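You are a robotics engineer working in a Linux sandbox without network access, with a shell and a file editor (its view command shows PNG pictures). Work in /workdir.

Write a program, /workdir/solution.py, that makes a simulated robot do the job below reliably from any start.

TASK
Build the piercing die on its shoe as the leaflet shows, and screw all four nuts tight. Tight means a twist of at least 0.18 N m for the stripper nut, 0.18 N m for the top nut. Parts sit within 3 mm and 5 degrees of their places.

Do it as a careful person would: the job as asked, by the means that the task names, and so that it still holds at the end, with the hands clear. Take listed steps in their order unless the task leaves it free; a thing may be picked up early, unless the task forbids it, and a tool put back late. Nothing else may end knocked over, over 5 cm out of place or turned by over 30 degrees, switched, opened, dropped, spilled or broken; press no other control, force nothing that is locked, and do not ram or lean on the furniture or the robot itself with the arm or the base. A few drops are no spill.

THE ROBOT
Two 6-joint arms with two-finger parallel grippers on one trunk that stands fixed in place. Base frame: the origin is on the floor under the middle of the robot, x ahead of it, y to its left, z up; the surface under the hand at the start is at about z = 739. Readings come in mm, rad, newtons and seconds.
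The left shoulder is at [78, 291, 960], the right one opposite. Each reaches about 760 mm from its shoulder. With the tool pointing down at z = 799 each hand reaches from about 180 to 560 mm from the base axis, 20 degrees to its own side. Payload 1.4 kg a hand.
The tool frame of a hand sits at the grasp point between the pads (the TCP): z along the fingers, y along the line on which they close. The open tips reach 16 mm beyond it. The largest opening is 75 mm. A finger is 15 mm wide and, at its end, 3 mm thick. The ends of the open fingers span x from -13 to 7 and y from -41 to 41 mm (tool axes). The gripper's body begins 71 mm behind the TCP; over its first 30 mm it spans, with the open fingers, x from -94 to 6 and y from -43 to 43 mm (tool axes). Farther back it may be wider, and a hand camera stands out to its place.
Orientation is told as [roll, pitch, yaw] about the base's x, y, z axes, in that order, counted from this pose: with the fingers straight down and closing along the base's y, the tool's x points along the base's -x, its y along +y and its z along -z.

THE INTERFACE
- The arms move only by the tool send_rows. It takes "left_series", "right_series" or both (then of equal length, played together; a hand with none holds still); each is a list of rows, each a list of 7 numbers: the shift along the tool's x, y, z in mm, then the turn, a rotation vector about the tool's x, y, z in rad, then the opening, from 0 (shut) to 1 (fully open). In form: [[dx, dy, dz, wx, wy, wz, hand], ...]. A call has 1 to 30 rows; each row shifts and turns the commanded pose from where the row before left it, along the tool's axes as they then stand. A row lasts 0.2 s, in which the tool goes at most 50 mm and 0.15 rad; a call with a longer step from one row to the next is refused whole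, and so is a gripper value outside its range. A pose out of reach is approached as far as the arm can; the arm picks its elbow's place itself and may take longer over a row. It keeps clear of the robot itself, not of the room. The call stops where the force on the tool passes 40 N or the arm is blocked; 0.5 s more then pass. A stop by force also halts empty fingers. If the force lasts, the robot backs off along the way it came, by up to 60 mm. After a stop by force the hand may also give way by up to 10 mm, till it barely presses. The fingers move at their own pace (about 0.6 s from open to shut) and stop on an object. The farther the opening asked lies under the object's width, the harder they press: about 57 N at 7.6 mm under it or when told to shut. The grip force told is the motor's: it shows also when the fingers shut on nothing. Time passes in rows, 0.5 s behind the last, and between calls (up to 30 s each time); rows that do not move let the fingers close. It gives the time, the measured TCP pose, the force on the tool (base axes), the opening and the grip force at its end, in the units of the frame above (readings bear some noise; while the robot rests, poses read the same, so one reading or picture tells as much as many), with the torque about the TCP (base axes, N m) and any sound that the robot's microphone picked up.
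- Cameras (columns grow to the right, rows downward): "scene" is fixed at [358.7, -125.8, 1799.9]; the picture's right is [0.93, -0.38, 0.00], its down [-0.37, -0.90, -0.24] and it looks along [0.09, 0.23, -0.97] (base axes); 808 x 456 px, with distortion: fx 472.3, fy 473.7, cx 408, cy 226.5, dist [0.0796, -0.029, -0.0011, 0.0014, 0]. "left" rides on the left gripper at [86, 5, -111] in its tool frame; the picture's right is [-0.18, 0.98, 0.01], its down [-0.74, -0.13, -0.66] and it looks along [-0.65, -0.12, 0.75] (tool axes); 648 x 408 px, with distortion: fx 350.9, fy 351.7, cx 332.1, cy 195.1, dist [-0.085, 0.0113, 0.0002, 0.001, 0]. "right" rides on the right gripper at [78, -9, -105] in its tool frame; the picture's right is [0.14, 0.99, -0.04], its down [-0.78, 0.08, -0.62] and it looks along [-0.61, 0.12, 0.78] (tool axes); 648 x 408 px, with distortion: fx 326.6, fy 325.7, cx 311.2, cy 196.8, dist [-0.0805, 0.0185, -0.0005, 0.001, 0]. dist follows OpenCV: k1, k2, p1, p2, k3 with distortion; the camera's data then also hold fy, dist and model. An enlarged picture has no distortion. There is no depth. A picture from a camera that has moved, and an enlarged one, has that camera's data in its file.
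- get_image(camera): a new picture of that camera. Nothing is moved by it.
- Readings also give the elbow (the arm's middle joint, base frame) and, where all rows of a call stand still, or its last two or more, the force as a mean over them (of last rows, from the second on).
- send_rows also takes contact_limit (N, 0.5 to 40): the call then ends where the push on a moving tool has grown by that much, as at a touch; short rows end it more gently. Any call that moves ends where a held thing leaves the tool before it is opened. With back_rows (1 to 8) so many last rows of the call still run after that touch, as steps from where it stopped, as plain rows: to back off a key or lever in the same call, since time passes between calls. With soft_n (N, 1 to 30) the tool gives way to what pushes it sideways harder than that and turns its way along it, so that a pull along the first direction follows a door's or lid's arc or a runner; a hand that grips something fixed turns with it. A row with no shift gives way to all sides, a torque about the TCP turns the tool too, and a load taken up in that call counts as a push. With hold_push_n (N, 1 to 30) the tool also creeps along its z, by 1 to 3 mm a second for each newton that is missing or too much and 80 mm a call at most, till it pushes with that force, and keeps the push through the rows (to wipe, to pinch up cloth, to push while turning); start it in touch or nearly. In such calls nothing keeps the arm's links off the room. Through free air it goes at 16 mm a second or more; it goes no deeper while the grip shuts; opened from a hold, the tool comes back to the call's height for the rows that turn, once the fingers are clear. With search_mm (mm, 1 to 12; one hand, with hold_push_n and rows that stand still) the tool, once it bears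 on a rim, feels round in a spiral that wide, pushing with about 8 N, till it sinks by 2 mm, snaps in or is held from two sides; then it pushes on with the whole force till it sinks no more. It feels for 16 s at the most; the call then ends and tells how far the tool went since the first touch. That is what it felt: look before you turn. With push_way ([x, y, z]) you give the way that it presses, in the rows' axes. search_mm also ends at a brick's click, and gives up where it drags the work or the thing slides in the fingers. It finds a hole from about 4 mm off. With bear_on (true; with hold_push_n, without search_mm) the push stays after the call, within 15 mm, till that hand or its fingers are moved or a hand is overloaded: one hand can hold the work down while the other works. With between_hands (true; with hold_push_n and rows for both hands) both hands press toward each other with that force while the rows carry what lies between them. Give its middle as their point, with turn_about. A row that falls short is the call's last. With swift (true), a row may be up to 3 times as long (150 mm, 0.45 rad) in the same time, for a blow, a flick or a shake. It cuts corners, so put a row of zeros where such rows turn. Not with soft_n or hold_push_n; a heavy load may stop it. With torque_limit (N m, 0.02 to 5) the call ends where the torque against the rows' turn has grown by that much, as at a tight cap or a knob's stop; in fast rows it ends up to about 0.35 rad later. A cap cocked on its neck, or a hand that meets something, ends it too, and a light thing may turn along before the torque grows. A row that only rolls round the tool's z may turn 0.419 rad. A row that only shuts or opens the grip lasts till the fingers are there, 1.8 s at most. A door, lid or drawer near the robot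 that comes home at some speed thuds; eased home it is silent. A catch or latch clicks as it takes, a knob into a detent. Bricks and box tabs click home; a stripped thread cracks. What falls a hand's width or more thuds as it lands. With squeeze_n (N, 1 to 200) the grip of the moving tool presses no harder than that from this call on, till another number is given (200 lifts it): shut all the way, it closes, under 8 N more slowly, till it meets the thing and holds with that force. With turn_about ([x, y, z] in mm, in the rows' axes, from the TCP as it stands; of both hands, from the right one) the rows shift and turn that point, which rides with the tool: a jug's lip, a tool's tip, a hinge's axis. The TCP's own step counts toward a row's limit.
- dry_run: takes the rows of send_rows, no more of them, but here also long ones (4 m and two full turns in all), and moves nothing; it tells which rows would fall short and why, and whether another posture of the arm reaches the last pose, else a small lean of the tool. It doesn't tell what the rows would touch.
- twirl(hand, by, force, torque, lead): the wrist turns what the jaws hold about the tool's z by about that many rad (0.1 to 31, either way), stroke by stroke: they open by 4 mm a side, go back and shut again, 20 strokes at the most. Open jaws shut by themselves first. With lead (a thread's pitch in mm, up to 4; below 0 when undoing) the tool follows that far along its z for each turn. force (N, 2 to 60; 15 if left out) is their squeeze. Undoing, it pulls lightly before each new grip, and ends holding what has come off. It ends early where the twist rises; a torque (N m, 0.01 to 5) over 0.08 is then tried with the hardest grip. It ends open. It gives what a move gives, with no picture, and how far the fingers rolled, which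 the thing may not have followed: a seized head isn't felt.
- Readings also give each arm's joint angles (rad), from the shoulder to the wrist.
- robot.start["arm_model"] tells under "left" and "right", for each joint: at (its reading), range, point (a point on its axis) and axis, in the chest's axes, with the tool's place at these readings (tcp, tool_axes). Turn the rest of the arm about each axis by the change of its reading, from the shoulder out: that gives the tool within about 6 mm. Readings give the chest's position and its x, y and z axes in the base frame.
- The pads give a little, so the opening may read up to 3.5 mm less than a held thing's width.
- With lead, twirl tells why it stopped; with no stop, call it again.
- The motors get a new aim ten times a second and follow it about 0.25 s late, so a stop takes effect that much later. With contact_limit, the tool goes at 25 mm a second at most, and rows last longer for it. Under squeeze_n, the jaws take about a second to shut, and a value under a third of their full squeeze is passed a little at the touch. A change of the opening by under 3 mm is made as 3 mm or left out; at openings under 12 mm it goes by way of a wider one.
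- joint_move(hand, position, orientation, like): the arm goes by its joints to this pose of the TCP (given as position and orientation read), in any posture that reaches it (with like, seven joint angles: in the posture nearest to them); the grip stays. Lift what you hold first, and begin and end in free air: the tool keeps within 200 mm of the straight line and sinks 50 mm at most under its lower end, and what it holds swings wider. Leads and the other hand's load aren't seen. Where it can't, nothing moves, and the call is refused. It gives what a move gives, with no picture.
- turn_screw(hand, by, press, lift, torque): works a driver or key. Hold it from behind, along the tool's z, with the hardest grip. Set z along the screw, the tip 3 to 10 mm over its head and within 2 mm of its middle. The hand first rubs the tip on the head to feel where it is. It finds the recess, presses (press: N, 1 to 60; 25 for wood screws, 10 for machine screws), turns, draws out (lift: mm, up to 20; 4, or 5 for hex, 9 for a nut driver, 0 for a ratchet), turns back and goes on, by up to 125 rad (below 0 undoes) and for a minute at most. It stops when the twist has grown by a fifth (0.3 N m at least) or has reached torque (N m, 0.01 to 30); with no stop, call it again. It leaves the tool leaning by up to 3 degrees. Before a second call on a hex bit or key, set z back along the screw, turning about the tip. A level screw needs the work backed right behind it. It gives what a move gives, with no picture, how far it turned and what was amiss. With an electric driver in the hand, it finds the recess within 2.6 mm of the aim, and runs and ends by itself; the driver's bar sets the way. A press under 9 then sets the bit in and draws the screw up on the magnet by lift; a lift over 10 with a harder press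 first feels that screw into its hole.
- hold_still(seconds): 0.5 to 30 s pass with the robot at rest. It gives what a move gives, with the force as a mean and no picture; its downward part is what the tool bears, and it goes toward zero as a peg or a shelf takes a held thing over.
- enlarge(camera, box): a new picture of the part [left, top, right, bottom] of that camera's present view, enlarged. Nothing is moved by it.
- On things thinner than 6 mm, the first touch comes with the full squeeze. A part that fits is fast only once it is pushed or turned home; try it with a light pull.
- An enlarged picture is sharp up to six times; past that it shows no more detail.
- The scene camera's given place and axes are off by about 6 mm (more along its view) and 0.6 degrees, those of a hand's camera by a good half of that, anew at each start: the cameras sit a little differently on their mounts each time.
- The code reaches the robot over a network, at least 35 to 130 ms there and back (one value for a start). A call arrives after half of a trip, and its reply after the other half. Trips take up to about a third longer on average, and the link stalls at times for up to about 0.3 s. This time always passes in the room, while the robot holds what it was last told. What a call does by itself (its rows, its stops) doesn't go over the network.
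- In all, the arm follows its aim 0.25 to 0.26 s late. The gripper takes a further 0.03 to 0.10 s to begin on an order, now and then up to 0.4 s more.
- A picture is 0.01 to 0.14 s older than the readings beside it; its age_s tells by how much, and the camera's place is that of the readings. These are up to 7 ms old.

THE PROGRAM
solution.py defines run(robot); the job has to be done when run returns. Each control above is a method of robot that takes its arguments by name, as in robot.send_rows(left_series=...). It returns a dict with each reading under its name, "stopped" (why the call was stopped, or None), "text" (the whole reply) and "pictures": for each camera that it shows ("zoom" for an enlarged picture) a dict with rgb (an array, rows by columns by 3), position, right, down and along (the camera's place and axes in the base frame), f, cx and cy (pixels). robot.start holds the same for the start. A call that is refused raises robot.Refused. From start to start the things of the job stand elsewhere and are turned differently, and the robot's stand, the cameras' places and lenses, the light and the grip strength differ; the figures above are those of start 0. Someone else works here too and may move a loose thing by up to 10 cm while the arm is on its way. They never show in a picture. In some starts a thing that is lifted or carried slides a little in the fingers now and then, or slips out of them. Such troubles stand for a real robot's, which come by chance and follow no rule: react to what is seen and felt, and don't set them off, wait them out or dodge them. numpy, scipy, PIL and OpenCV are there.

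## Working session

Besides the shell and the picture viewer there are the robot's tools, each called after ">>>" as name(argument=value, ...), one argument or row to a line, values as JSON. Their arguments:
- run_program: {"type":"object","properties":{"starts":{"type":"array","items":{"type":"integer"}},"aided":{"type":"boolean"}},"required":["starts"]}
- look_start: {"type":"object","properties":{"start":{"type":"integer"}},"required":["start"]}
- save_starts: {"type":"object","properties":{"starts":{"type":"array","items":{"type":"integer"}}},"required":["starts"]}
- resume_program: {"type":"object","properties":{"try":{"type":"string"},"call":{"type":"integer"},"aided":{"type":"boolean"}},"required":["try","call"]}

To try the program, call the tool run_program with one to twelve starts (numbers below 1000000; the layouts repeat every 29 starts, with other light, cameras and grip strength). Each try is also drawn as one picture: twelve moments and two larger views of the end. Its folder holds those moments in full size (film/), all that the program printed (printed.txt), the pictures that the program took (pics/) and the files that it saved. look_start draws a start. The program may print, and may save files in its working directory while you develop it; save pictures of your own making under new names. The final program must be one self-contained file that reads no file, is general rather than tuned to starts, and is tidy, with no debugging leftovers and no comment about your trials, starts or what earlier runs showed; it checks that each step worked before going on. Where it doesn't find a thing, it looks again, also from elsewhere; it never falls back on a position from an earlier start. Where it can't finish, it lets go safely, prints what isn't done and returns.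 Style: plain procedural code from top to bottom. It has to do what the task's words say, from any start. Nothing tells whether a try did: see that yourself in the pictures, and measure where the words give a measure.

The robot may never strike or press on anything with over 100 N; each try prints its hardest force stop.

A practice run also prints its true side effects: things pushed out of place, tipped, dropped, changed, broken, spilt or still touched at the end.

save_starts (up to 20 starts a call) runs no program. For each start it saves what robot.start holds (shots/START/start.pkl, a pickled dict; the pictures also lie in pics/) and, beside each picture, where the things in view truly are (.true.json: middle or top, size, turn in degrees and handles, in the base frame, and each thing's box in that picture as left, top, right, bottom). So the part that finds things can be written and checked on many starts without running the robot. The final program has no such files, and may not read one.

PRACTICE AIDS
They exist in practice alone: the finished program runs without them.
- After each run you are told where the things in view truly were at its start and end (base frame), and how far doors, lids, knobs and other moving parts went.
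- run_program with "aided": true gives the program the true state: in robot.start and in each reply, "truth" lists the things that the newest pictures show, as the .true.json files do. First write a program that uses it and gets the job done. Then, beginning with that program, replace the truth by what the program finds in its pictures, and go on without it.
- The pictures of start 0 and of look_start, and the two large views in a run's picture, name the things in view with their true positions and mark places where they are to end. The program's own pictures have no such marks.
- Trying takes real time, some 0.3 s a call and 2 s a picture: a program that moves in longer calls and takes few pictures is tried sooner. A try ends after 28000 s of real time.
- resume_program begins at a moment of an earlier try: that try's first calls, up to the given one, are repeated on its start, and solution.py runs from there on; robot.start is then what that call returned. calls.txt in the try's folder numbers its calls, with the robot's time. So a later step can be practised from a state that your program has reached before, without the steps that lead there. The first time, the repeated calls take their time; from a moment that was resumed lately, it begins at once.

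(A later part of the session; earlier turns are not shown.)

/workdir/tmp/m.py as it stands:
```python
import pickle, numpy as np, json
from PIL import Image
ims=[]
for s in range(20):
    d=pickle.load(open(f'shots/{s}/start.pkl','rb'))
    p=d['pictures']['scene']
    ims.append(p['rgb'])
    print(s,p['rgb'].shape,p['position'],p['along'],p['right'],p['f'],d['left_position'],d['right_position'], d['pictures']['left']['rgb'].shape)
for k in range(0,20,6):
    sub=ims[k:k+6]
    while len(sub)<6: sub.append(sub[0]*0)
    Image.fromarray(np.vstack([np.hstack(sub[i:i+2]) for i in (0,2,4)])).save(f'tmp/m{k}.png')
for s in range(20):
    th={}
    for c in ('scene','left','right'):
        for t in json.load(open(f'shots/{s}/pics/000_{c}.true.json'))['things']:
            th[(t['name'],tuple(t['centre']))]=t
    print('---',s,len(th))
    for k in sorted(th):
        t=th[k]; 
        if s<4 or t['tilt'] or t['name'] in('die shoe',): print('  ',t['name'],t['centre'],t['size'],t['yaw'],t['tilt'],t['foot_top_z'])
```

View /workdir/runs/003_start4/tiles.png

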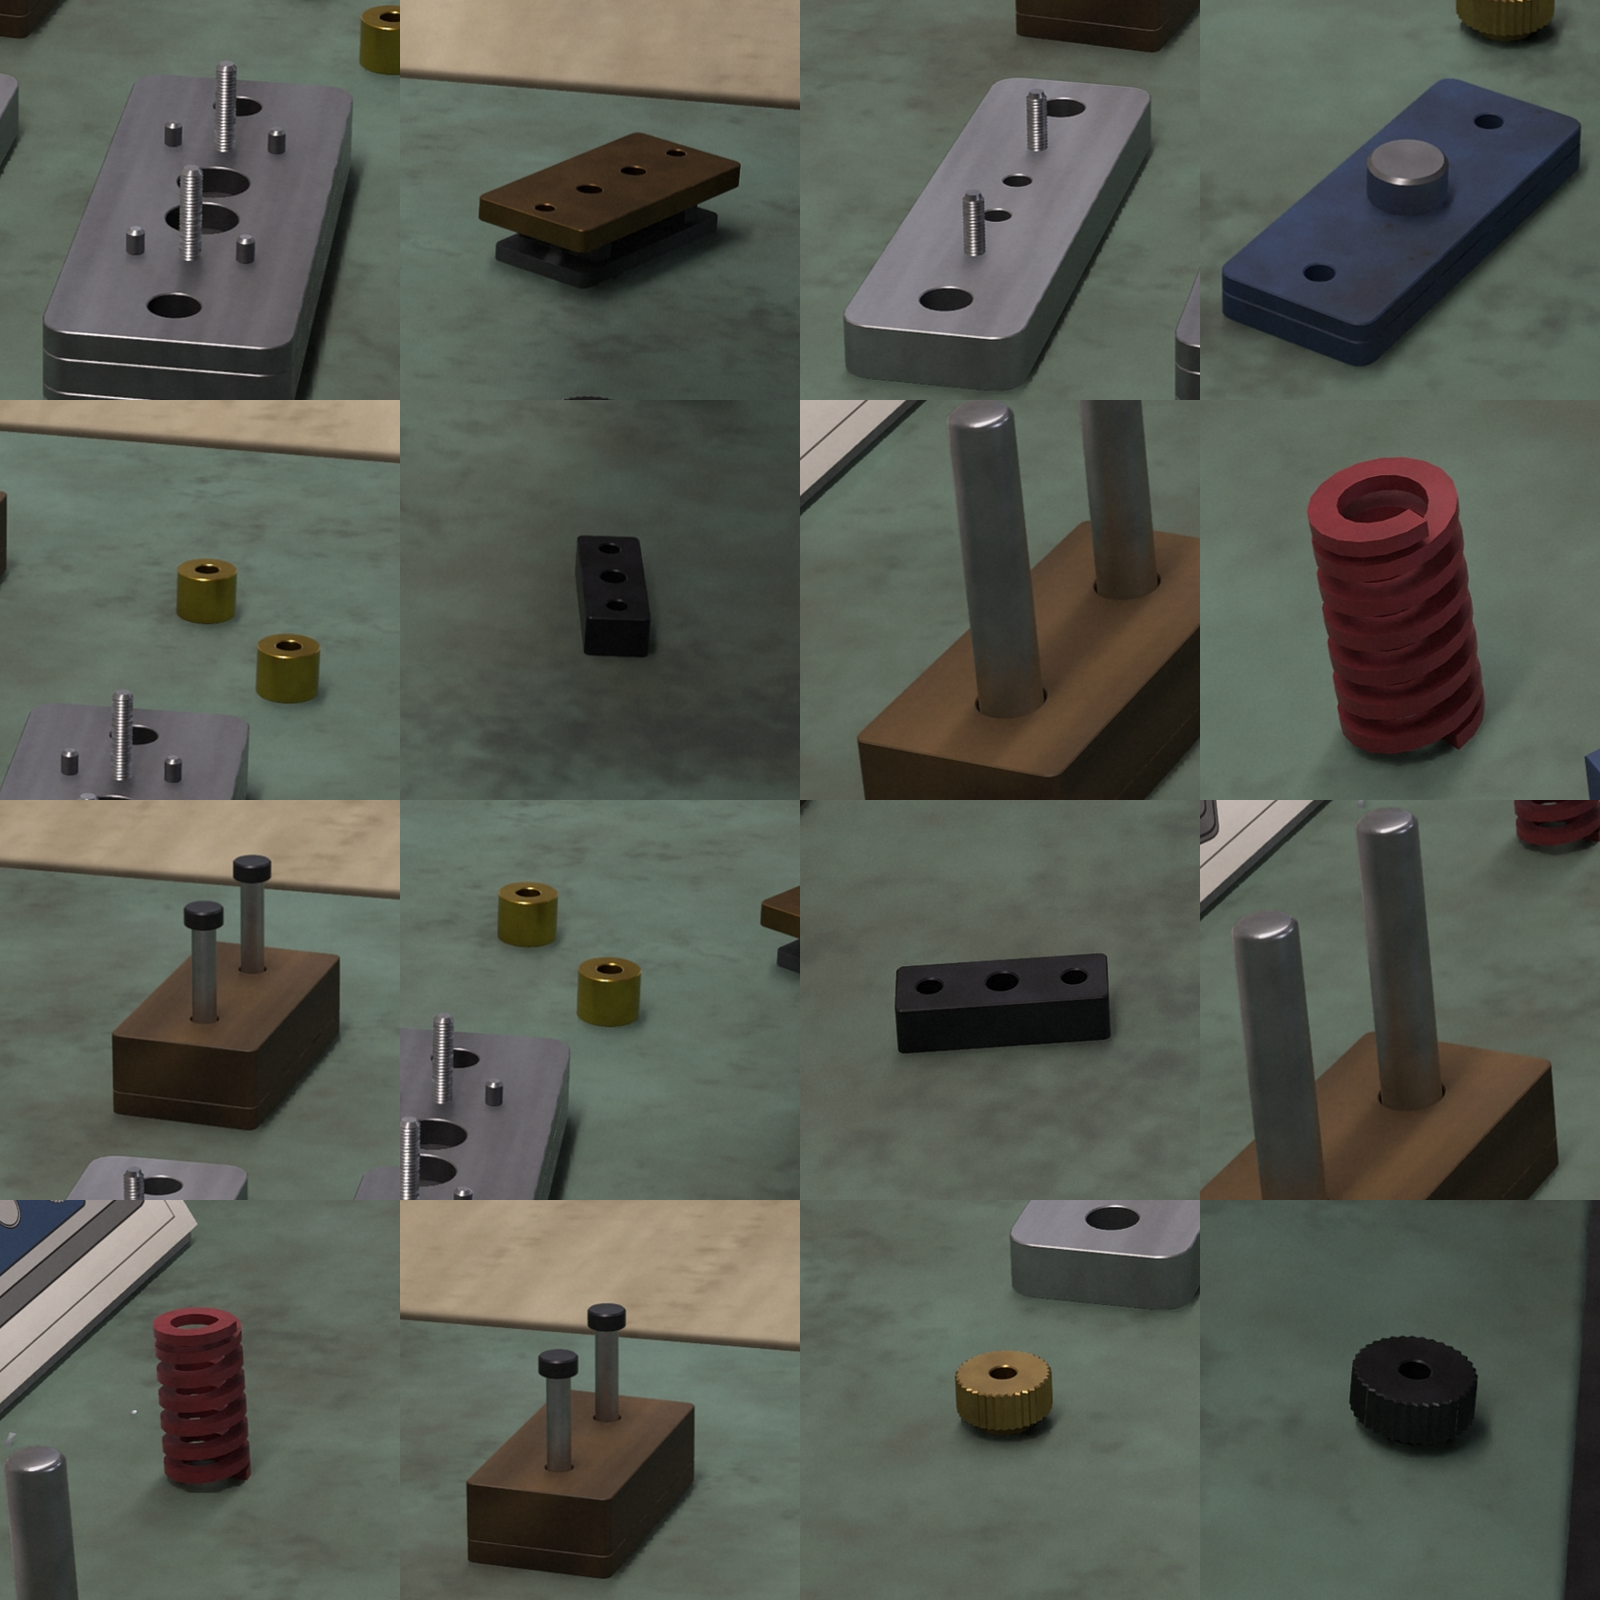

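View /workdir/runs/003_start10/tiles.png

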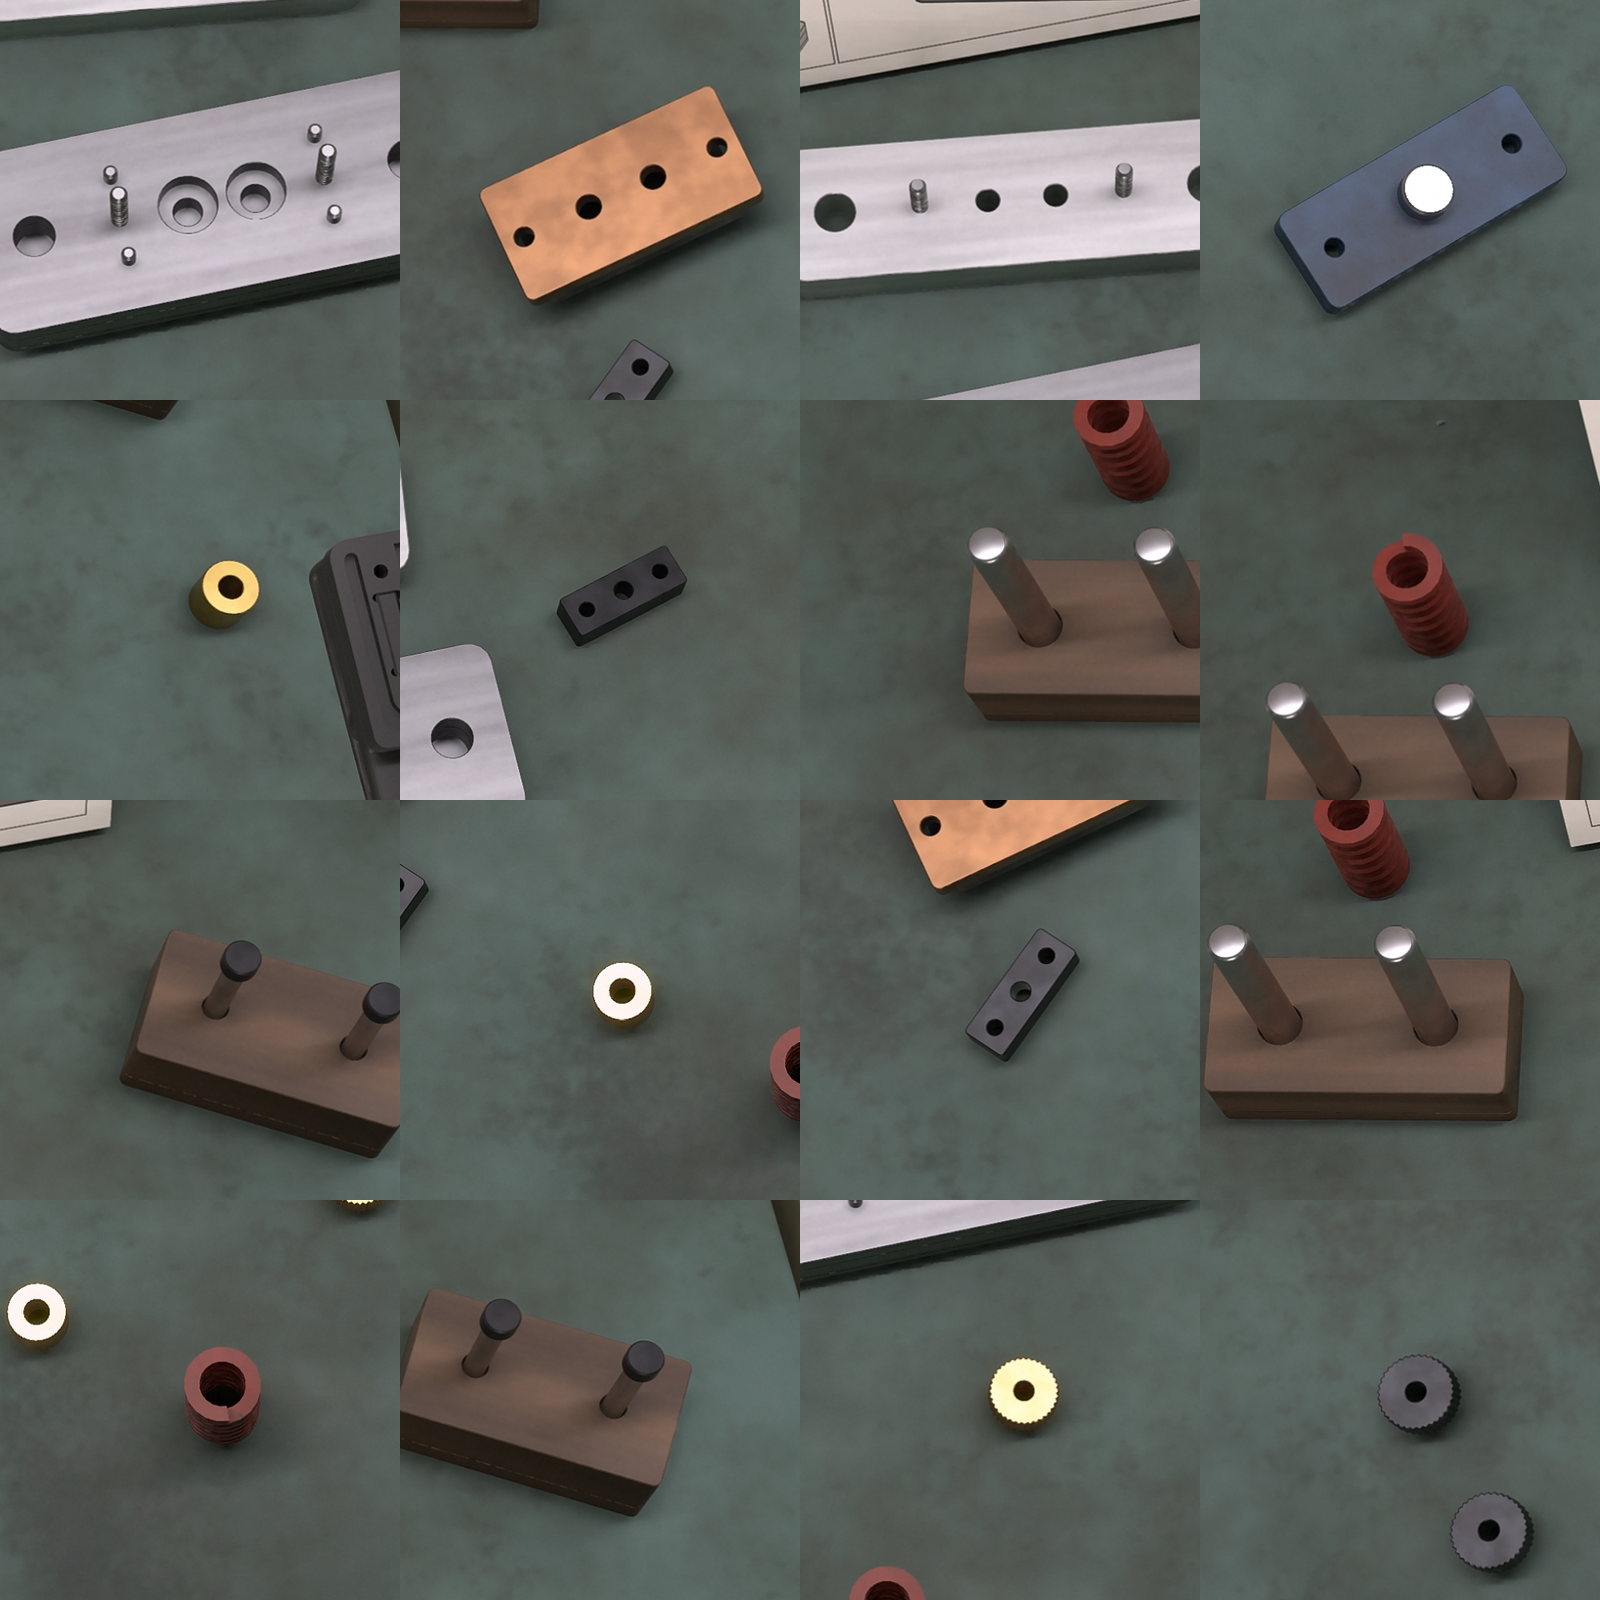

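```bash
cd /workdir && cat > solution.py <<'EOF'
import numpy as np, pickle, cv2, os, sys
from PIL import Image
def run(robot):
    print(os.getcwd(), os.path.exists('/workdir/tmp/m.py'), sys.version, [a for a in dir(robot) if not a.startswith('_')])
    W=np.zeros((1700,1900,3),np.uint8)
    F=3600.;CX,CY=2300.,1000.
    for u in (60,160,240):
        for v in (70,135,200,260):
            p=robot.enlarge(camera='scene',box=[u,v,u+134,v+76])['pictures']['zoom']
            k=F/p['f']
            M=np.array([[k,0,CX-k*p['cx']],[0,k,CY-k*p['cy']]])
            w=cv2.warpAffine(p['rgb'],M,(1900,1700))
            m=cv2.warpAffine(np.ones(p['rgb'].shape[:2],np.float32),M,(1900,1700))>0.999
            W[m]=w[m]
    Image.fromarray(W).save('leaf.png')
EOF
```

```text
(no output)
```

>>> run_program(
  starts=[4],
  aided=true,
)

```text
start 4: the program ran to its end; ended at 1 s after 12 calls; force stops 0; side effects: none; picture: runs/004_start4/film.png
truly, at the start (base frame, mm): die shoe middle [427.0, 42.0, 755.0], turned 96.0 degrees; stripper plate middle [328.0, -196.0, 750.0], turned 60.0 degrees; punch plate middle [523.0, 45.0, 748.0], turned 94.0 degrees; backing plate middle [384.0, 267.0, 741.0], turned -107.0 degrees; die button middle [444.0, -175.0, 739.0], turned 21.0 degrees; strip guide middle [314.0, 115.0, 737.0], turned 12.0 degrees; guide pillar middle [586.0, 318.0, 784.0], turned 145.0 degrees; die spring middle [526.0, 491.0, 756.0], turned 158.0 degrees; headed punch middle [545.0, -127.0, 768.0], turned -109.0 degrees; die button middle [406.0, -117.0, 739.0], turned -174.0 degrees; strip guide middle [484.0, 347.0, 737.0], turned -67.0 degrees; guide pillar middle [585.0, 265.0, 784.0], turned 51.0 degrees; die spring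 middle [634.0, 78.0, 756.0], turned 178.0 degrees; headed punch middle [544.0, -176.0, 768.0], turned -78.0 degrees; stripper nut middle [517.0, 193.0, 738.0], turned 101.0 degrees; top nut middle [262.0, 275.0, 738.0], turned -151.0 degrees
truly, at the end (base frame, mm): die shoe middle [427.0, 42.0, 755.0], turned 96.0 degrees; stripper plate middle [328.0, -196.0, 750.0], turned 60.0 degrees; punch plate middle [523.0, 45.0, 748.0], turned 94.0 degrees; backing plate middle [384.0, 267.0, 741.0], turned -107.0 degrees; die button middle [444.0, -175.0, 739.0], turned 21.0 degrees; strip guide middle [314.0, 115.0, 737.0], turned 12.0 degrees; guide pillar middle [586.0, 318.0, 784.0], turned 145.0 degrees; die spring middle [526.0, 491.0, 756.0], turned 158.0 degrees; headed punch middle [545.0, -127.0, 768.0], turned -109.0 degrees; die button middle [406.0, -117.0, 739.0], turned -174.0 degrees; strip guide middle [484.0, 347.0, 737.0], turned -67.0 degrees; guide pillar middle [585.0, 265.0, 784.0], turned 51.0 degrees; die spring middle [634.0, 78.0, 756.0], turned 178.0 degrees; headed punch middle [544.0, -176.0, 768.0], turned -78.0 degrees; stripper nut middle [517.0, 193.0, 738.0], turned 101.0 degrees; top nut middle [262.0, 275.0, 738.0], turned -151.0 degrees
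/workdir/runs/004_start4 True 3.13.15 (main, Aug  5 2026, 12:25:43) [GCC 15.3.0] ['Refused', 'start']
```

View /workdir/runs/004_start4/leaf.png

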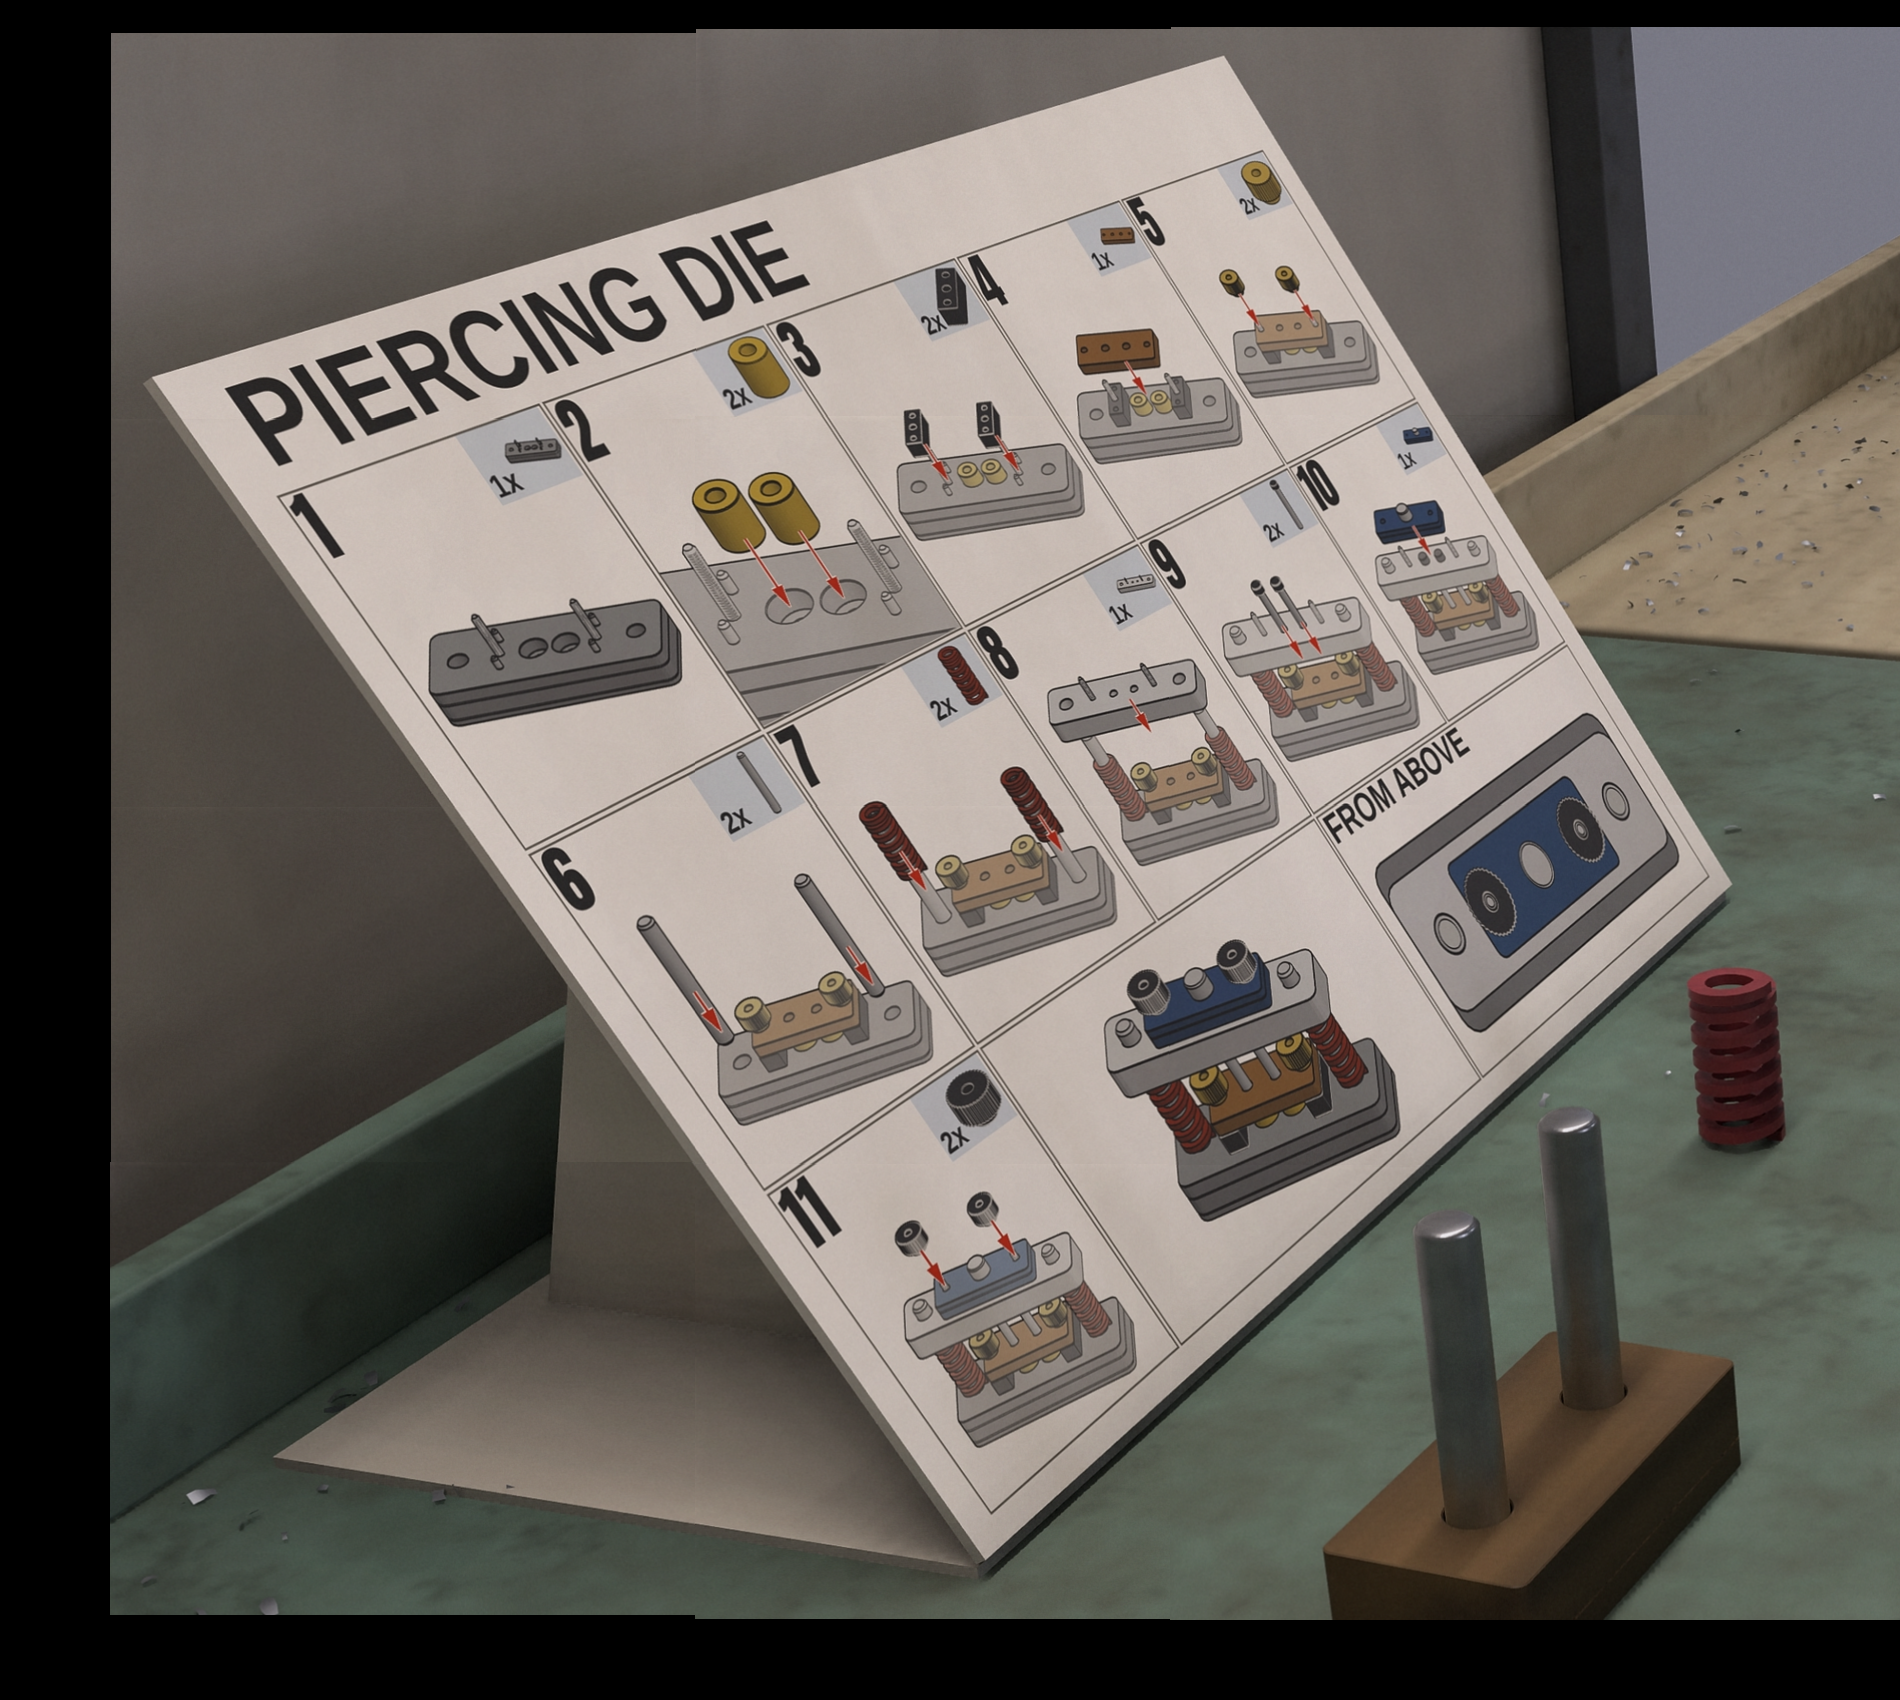

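```bash
mkdir -p /workdir/dev && cd /workdir && cat > dev/base.py <<'EOF'
import numpy as np, pickle, cv2, time
from scipy.spatial.transform import Rotation as Rot
from PIL import Image
np.set_printoptions(precision=3,suppress=True,linewidth=200)
R0=np.diag([-1.,1.,-1.])
J=[0,1,3,4,5,6]
def rv(v): return cv2.Rodrigues(np.asarray(v,float))[0]
def lg(R): return Rot.from_matrix(R).as_rotvec()
def mk(R,p):
    T=np.eye(4);T[:3,:3]=R;T[:3,3]=p;return T
def inv(T): return mk(T[:3,:3].T,-T[:3,:3].T@T[:3,3])
def rpy(o): return Rot.from_euler('xyz',o).as_matrix()@R0
def pose(r,h): return mk(rpy(r[h+'_orientation']),r[h+'_position'])
def joints(r,h): return np.array(r[h+'_joint angles'])[J]
def campose(p): return mk(np.array([p['right'],p['down'],p['along']]).T,p['position'])
def fk(m,q,jac=False):
    T=np.eye(4);ax=[];pt=[]
    for k,j in enumerate(J):
        a=np.array(m['axis'][j]);a=a/np.linalg.norm(a);p=np.array(m['point'][j])+[0,0,960]
        ax.append(T[:3,:3]@a);pt.append(T[:3,:3]@p+T[:3,3])
        R=rv(a*(q[k]-m['at'][j]));T=T@mk(R,p-R@p)
    T=T@mk(Rot.from_matrix(np.array(m['tool_axes']).T).as_matrix(),np.array(m['tcp'])+[0,0,960])
    if not jac: return T
    ax=np.array(ax);pt=np.array(pt)
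    return T,np.vstack([np.cross(ax,T[:3,3]-pt).T,ax.T])
def ik(m,T,q):
    q=np.array(q,float)
    for i in range(50):
        F,Jm=fk(m,q,True)
        e=np.r_[T[:3,3]-F[:3,3],lg(T[:3,:3]@F[:3,:3].T)]
        d=np.linalg.solve(Jm,e);q+=d*min(1,0.3/max(1e-12,abs(d).max()))
        if abs(d).max()<1e-7:break
    return q
def rows_to(A,B,g,step=40,turn=0.14,n=None):
    w=lg(A[:3,:3].T@B[:3,:3]);d=B[:3,3]-A[:3,3]
    n=n or max(1,int(np.ceil(max(np.linalg.norm(d)/step,np.linalg.norm(w)/turn))))
    return [list(map(float,np.r_[(A[:3,:3]@rv(w*i/n)).T@d/n,w/n,g])) for i in range(n)]
def proj(p,P):
    P=np.atleast_2d(np.array(P,float))-p['position']
    x=P@p['right']/(P@p['along']); y=P@p['down']/(P@p['along'])
    if 'dist' in p:
        k1,k2,p1,p2,k3=p['dist']; r2=x*x+y*y; d=1+k1*r2+k2*r2*r2+k3*r2**3
        x,y=x*d+2*p1*x*y+p2*(r2+2*x*x), y*d+p1*(r2+2*y*y)+2*p2*x*y
    return np.stack([p['f']*x+p['cx'],p.get('fy',p['f'])*y+p['cy']],1)
EOF
cat > solution.py <<'EOF'
exec(open('/workdir/dev/base.py').read())
def run(robot):
    h='left';m=robot.start['arm_model'][h]
    C=pose(robot.start,h);log=[]
    def go(T,g=1,tag='',**k):
        nonlocal C
        t=time.time()
        r=robot.send_rows(**{h+'_series':rows_to(C,T,g)},**k);C=T.copy()
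        q=joints(r,h);P=pose(r,h);qc=ik(m,C,q)
        print(tag,'t%.2f'%r['clock'],'rt%.2f'%(time.time()-t),'cmd',C[:3,3],'err',P[:3,3]-C[:3,3],'q-qc',(q-qc)*1000,'fkerr',fk(m,q)[:3,3]-P[:3,3],'F',r[h+'_contact_force'],list(r['pictures']),r['stopped'])
        return r
    r=go(C);print(r['text'], list(r))
    go(C);go(C)
    T=mk(rpy([0,0,0]),[400,150,900])
    go(T);go(T);go(T)
    for ax in (0,1,2):
        for s in [1]*8+[-1]*14:
            T[ax,3]+=s;go(T,tag='ax%d'%ax)
    t=time.time();r=robot.get_image(camera='left');print(time.time()-t,r['text'],list(r))
    t=time.time();r=robot.enlarge(camera='left',box=[200,100,400,226]);print(time.time()-t,r['text'],list(r))
    t=time.time();r=robot.hold_still(seconds=5);print(time.time()-t,r['text'])
    t=time.time();r=robot.dry_run(left_series=[[-400,0,0,0,0,0,1]]);print(time.time()-t,r['text'],list(r))
EOF
```

```text
(no output)
```

>>> run_program(
  starts=[4],
  aided=true,
)

```text
start 4: the program ran to its end; ended at 63 s after 76 calls; force stops 0; side effects: none; picture: runs/005_start4/film.png
truly, at the start (base frame, mm): die shoe middle [427.0, 42.0, 755.0], turned 96.0 degrees; stripper plate middle [328.0, -196.0, 750.0], turned 60.0 degrees; punch plate middle [523.0, 45.0, 748.0], turned 94.0 degrees; backing plate middle [384.0, 267.0, 741.0], turned -107.0 degrees; die button middle [444.0, -175.0, 739.0], turned 21.0 degrees; strip guide middle [314.0, 115.0, 737.0], turned 12.0 degrees; guide pillar middle [586.0, 318.0, 784.0], turned 145.0 degrees; die spring middle [526.0, 491.0, 756.0], turned 158.0 degrees; headed punch middle [545.0, -127.0, 768.0], turned -109.0 degrees; die button middle [406.0, -117.0, 739.0], turned -174.0 degrees; strip guide middle [484.0, 347.0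, 737.0], turned -67.0 degrees; guide pillar middle [585.0, 265.0, 784.0], turned 51.0 degrees; die spring middle [634.0, 78.0, 756.0], turned 178.0 degrees; headed punch middle [544.0, -176.0, 768.0], turned -78.0 degrees; stripper nut middle [517.0, 193.0, 738.0], turned 101.0 degrees; top nut middle [262.0, 275.0, 738.0], turned -151.0 degrees
truly, at the end (base frame, mm): die shoe middle [427.0, 42.0, 755.0], turned 96.0 degrees; stripper plate middle [328.0, -196.0, 750.0], turned 60.0 degrees; punch plate middle [523.0, 45.0, 748.0], turned 94.0 degrees; backing plate middle [384.0, 267.0, 741.0], turned -107.0 degrees; die button middle [444.0, -175.0, 739.0], turned 21.0 degrees; strip guide middle [314.0, 115.0, 737.0], turned 12.0 degrees; guide pillar middle [586.0, 318.0, 784.0], turned 145.0 degrees; die spring middle [526.0, 491.0, 756.0], turned 158.0 degrees; headed punch middle [545.0, -127.0, 768.0], turned -109.0 degrees; die button middle [406.0, -117.0, 739.0], turned -174.0 degrees; strip guide middle [484.0, 347.0, 737.0], turned -67.0 degrees; guide pillar middle [585.0, 265.0, 784.0], turned 51.0 degrees; die spring middle [634.0, 78.0, 756.0], turned 178.0 degrees; headed punch middle [544.0, -176.0, 768.0], turned -78.0 degrees; stripper nut middle [517.0, 193.0, 738.0], turned 101.0 degrees; top nut middle [262.0, 275.0, 738.0], turned -151.0 degrees
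 fkerr [-0.109 -0.409 -0.021] F [1.5, -0.7, 0.6] [] None
ax2 t52.00 rt0.46 cmd [394. 144. 900.] err [-1.   0.7  2.7] q-qc [-0.356 -1.021 -8.368 12.764 -4.786 -9.334] fkerr [ 0.159 -0.66  -0.002] F [-0.2, 0.2, 1.5] [] None
ax2 t52.80 rt0.49 cmd [394. 144. 899.] err [-1.2  1.   2.7] q-qc [-2.356 -1.731 -6.283 14.389 -4.786 -9.334] fkerr [-0.188  0.058 -0.12 ] F [0.9, -0.4, 1.6] [] None
ax2 t53.50 rt0.50 cmd [394. 144. 898.] err [-0.9 -0.1  2.5] q-qc [-0.356 -0.454 -9.178 13.008 -4.786 -7.334] fkerr [ 0.201 -0.007  0.176] F [0.1, -0.5, 1.0] [] None
ax2 t54.40 rt0.52 cmd [394. 144. 897.] err [-0.6 -0.2  3.4] q-qc [ -0.356  -1.192 -12.054  14.621  -4.786  -7.334] fkerr [ 0.345 -0.09   0.193] F [-0.2, 1.4, 1.0] [] None
ax2 t55.10 rt0.93 cmd [394. 144. 896.] err [-1.6  0.1  2.2] q-qc [-0.356 -1.942 -5.911 11.228 -4.786 -7.334] fkerr [ 0.536 -0.057  0.241] F [0.5, 0.7, 0.9] [] None
ax2 t55.90 rt0.48 cmd [394. 144. 895.] err [-0.9  0.5  1.9] q-qc [-0.356  0.293 -8.748 13.829 -4.786 -9.334] fkerr [-0.113 -0.389  0.457] F [-2.2, 1.8, -0.6] [] None
ax2 t56.70 rt0.49 cmd [394. 144. 894.] err [-1.1  0.2  1.4] q-qc [-0.356  1.516 -8.565 11.425 -4.786 -7.334] fkerr [ 0.506 -0.35   0.393] F [0.4, 0.1, 0.8] [] None
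0.6687541007995605 taken ['stopped', 'text', 'taken', 'truth', 'pictures']
0.488863468170166 3.21 times; it has an f, cx and cy of its own ['stopped', 'text', '3.21 times; it has an f, cx and cy of its own', 'truth', 'pictures']
3.297292947769165 clock: 62.5
left_position: [393.2, 144.1, 895.4]
left_orientation: [-0.001, 0.007, -0.007]
left_contact_force: [0.5, -0.5, 0.8]
left_mean force: [1.03, -0.32, 0.76]
left_ft_torque: [-0.04, 0.02, 0.0]
left_opening: 75.0
left_finger_force: 0.0
left_joint angles: [0.391, 0.567, 0.0, 1.431, 1.148, 1.566, 0.384]
left_elbow: [210.0, 237.9, 1183.1]
right_position: [318.2, -100.8, 953.3]
right_orientation: [0.01, 0.0, 0.011]
right_contact_force: [0.6, 0.2, 0.3]
right_mean force: [-0.11, -0.06, 0.0]
right_ft_torque: [-0.03, 0.0, 0.0]
right_opening: 75.0
right_finger_force: 0.0
right_joint angles: [0.579, 0.344, 0.0, 1.527, 1.265, 1.562, 0.571]
right_elbow: [150.9, -239.8, 1208.8]
chest position: [0.1, -0.0, 960.0]
chest axes: [[1.0, 0.0, 0.0], [0.0, 1.0, 0.0], [0.0, 0.0, 1.0]]
0.43349266052246094 left hand would fall short: row 1 (row 1: joint 4 at its end (1 is at the shoulder); short by 300.0 mm and 0.0 rad; no clear posture reaches the last pose from here) ['stopped', 'text', 'left hand would fall short', 'truth', 'pictures']
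```

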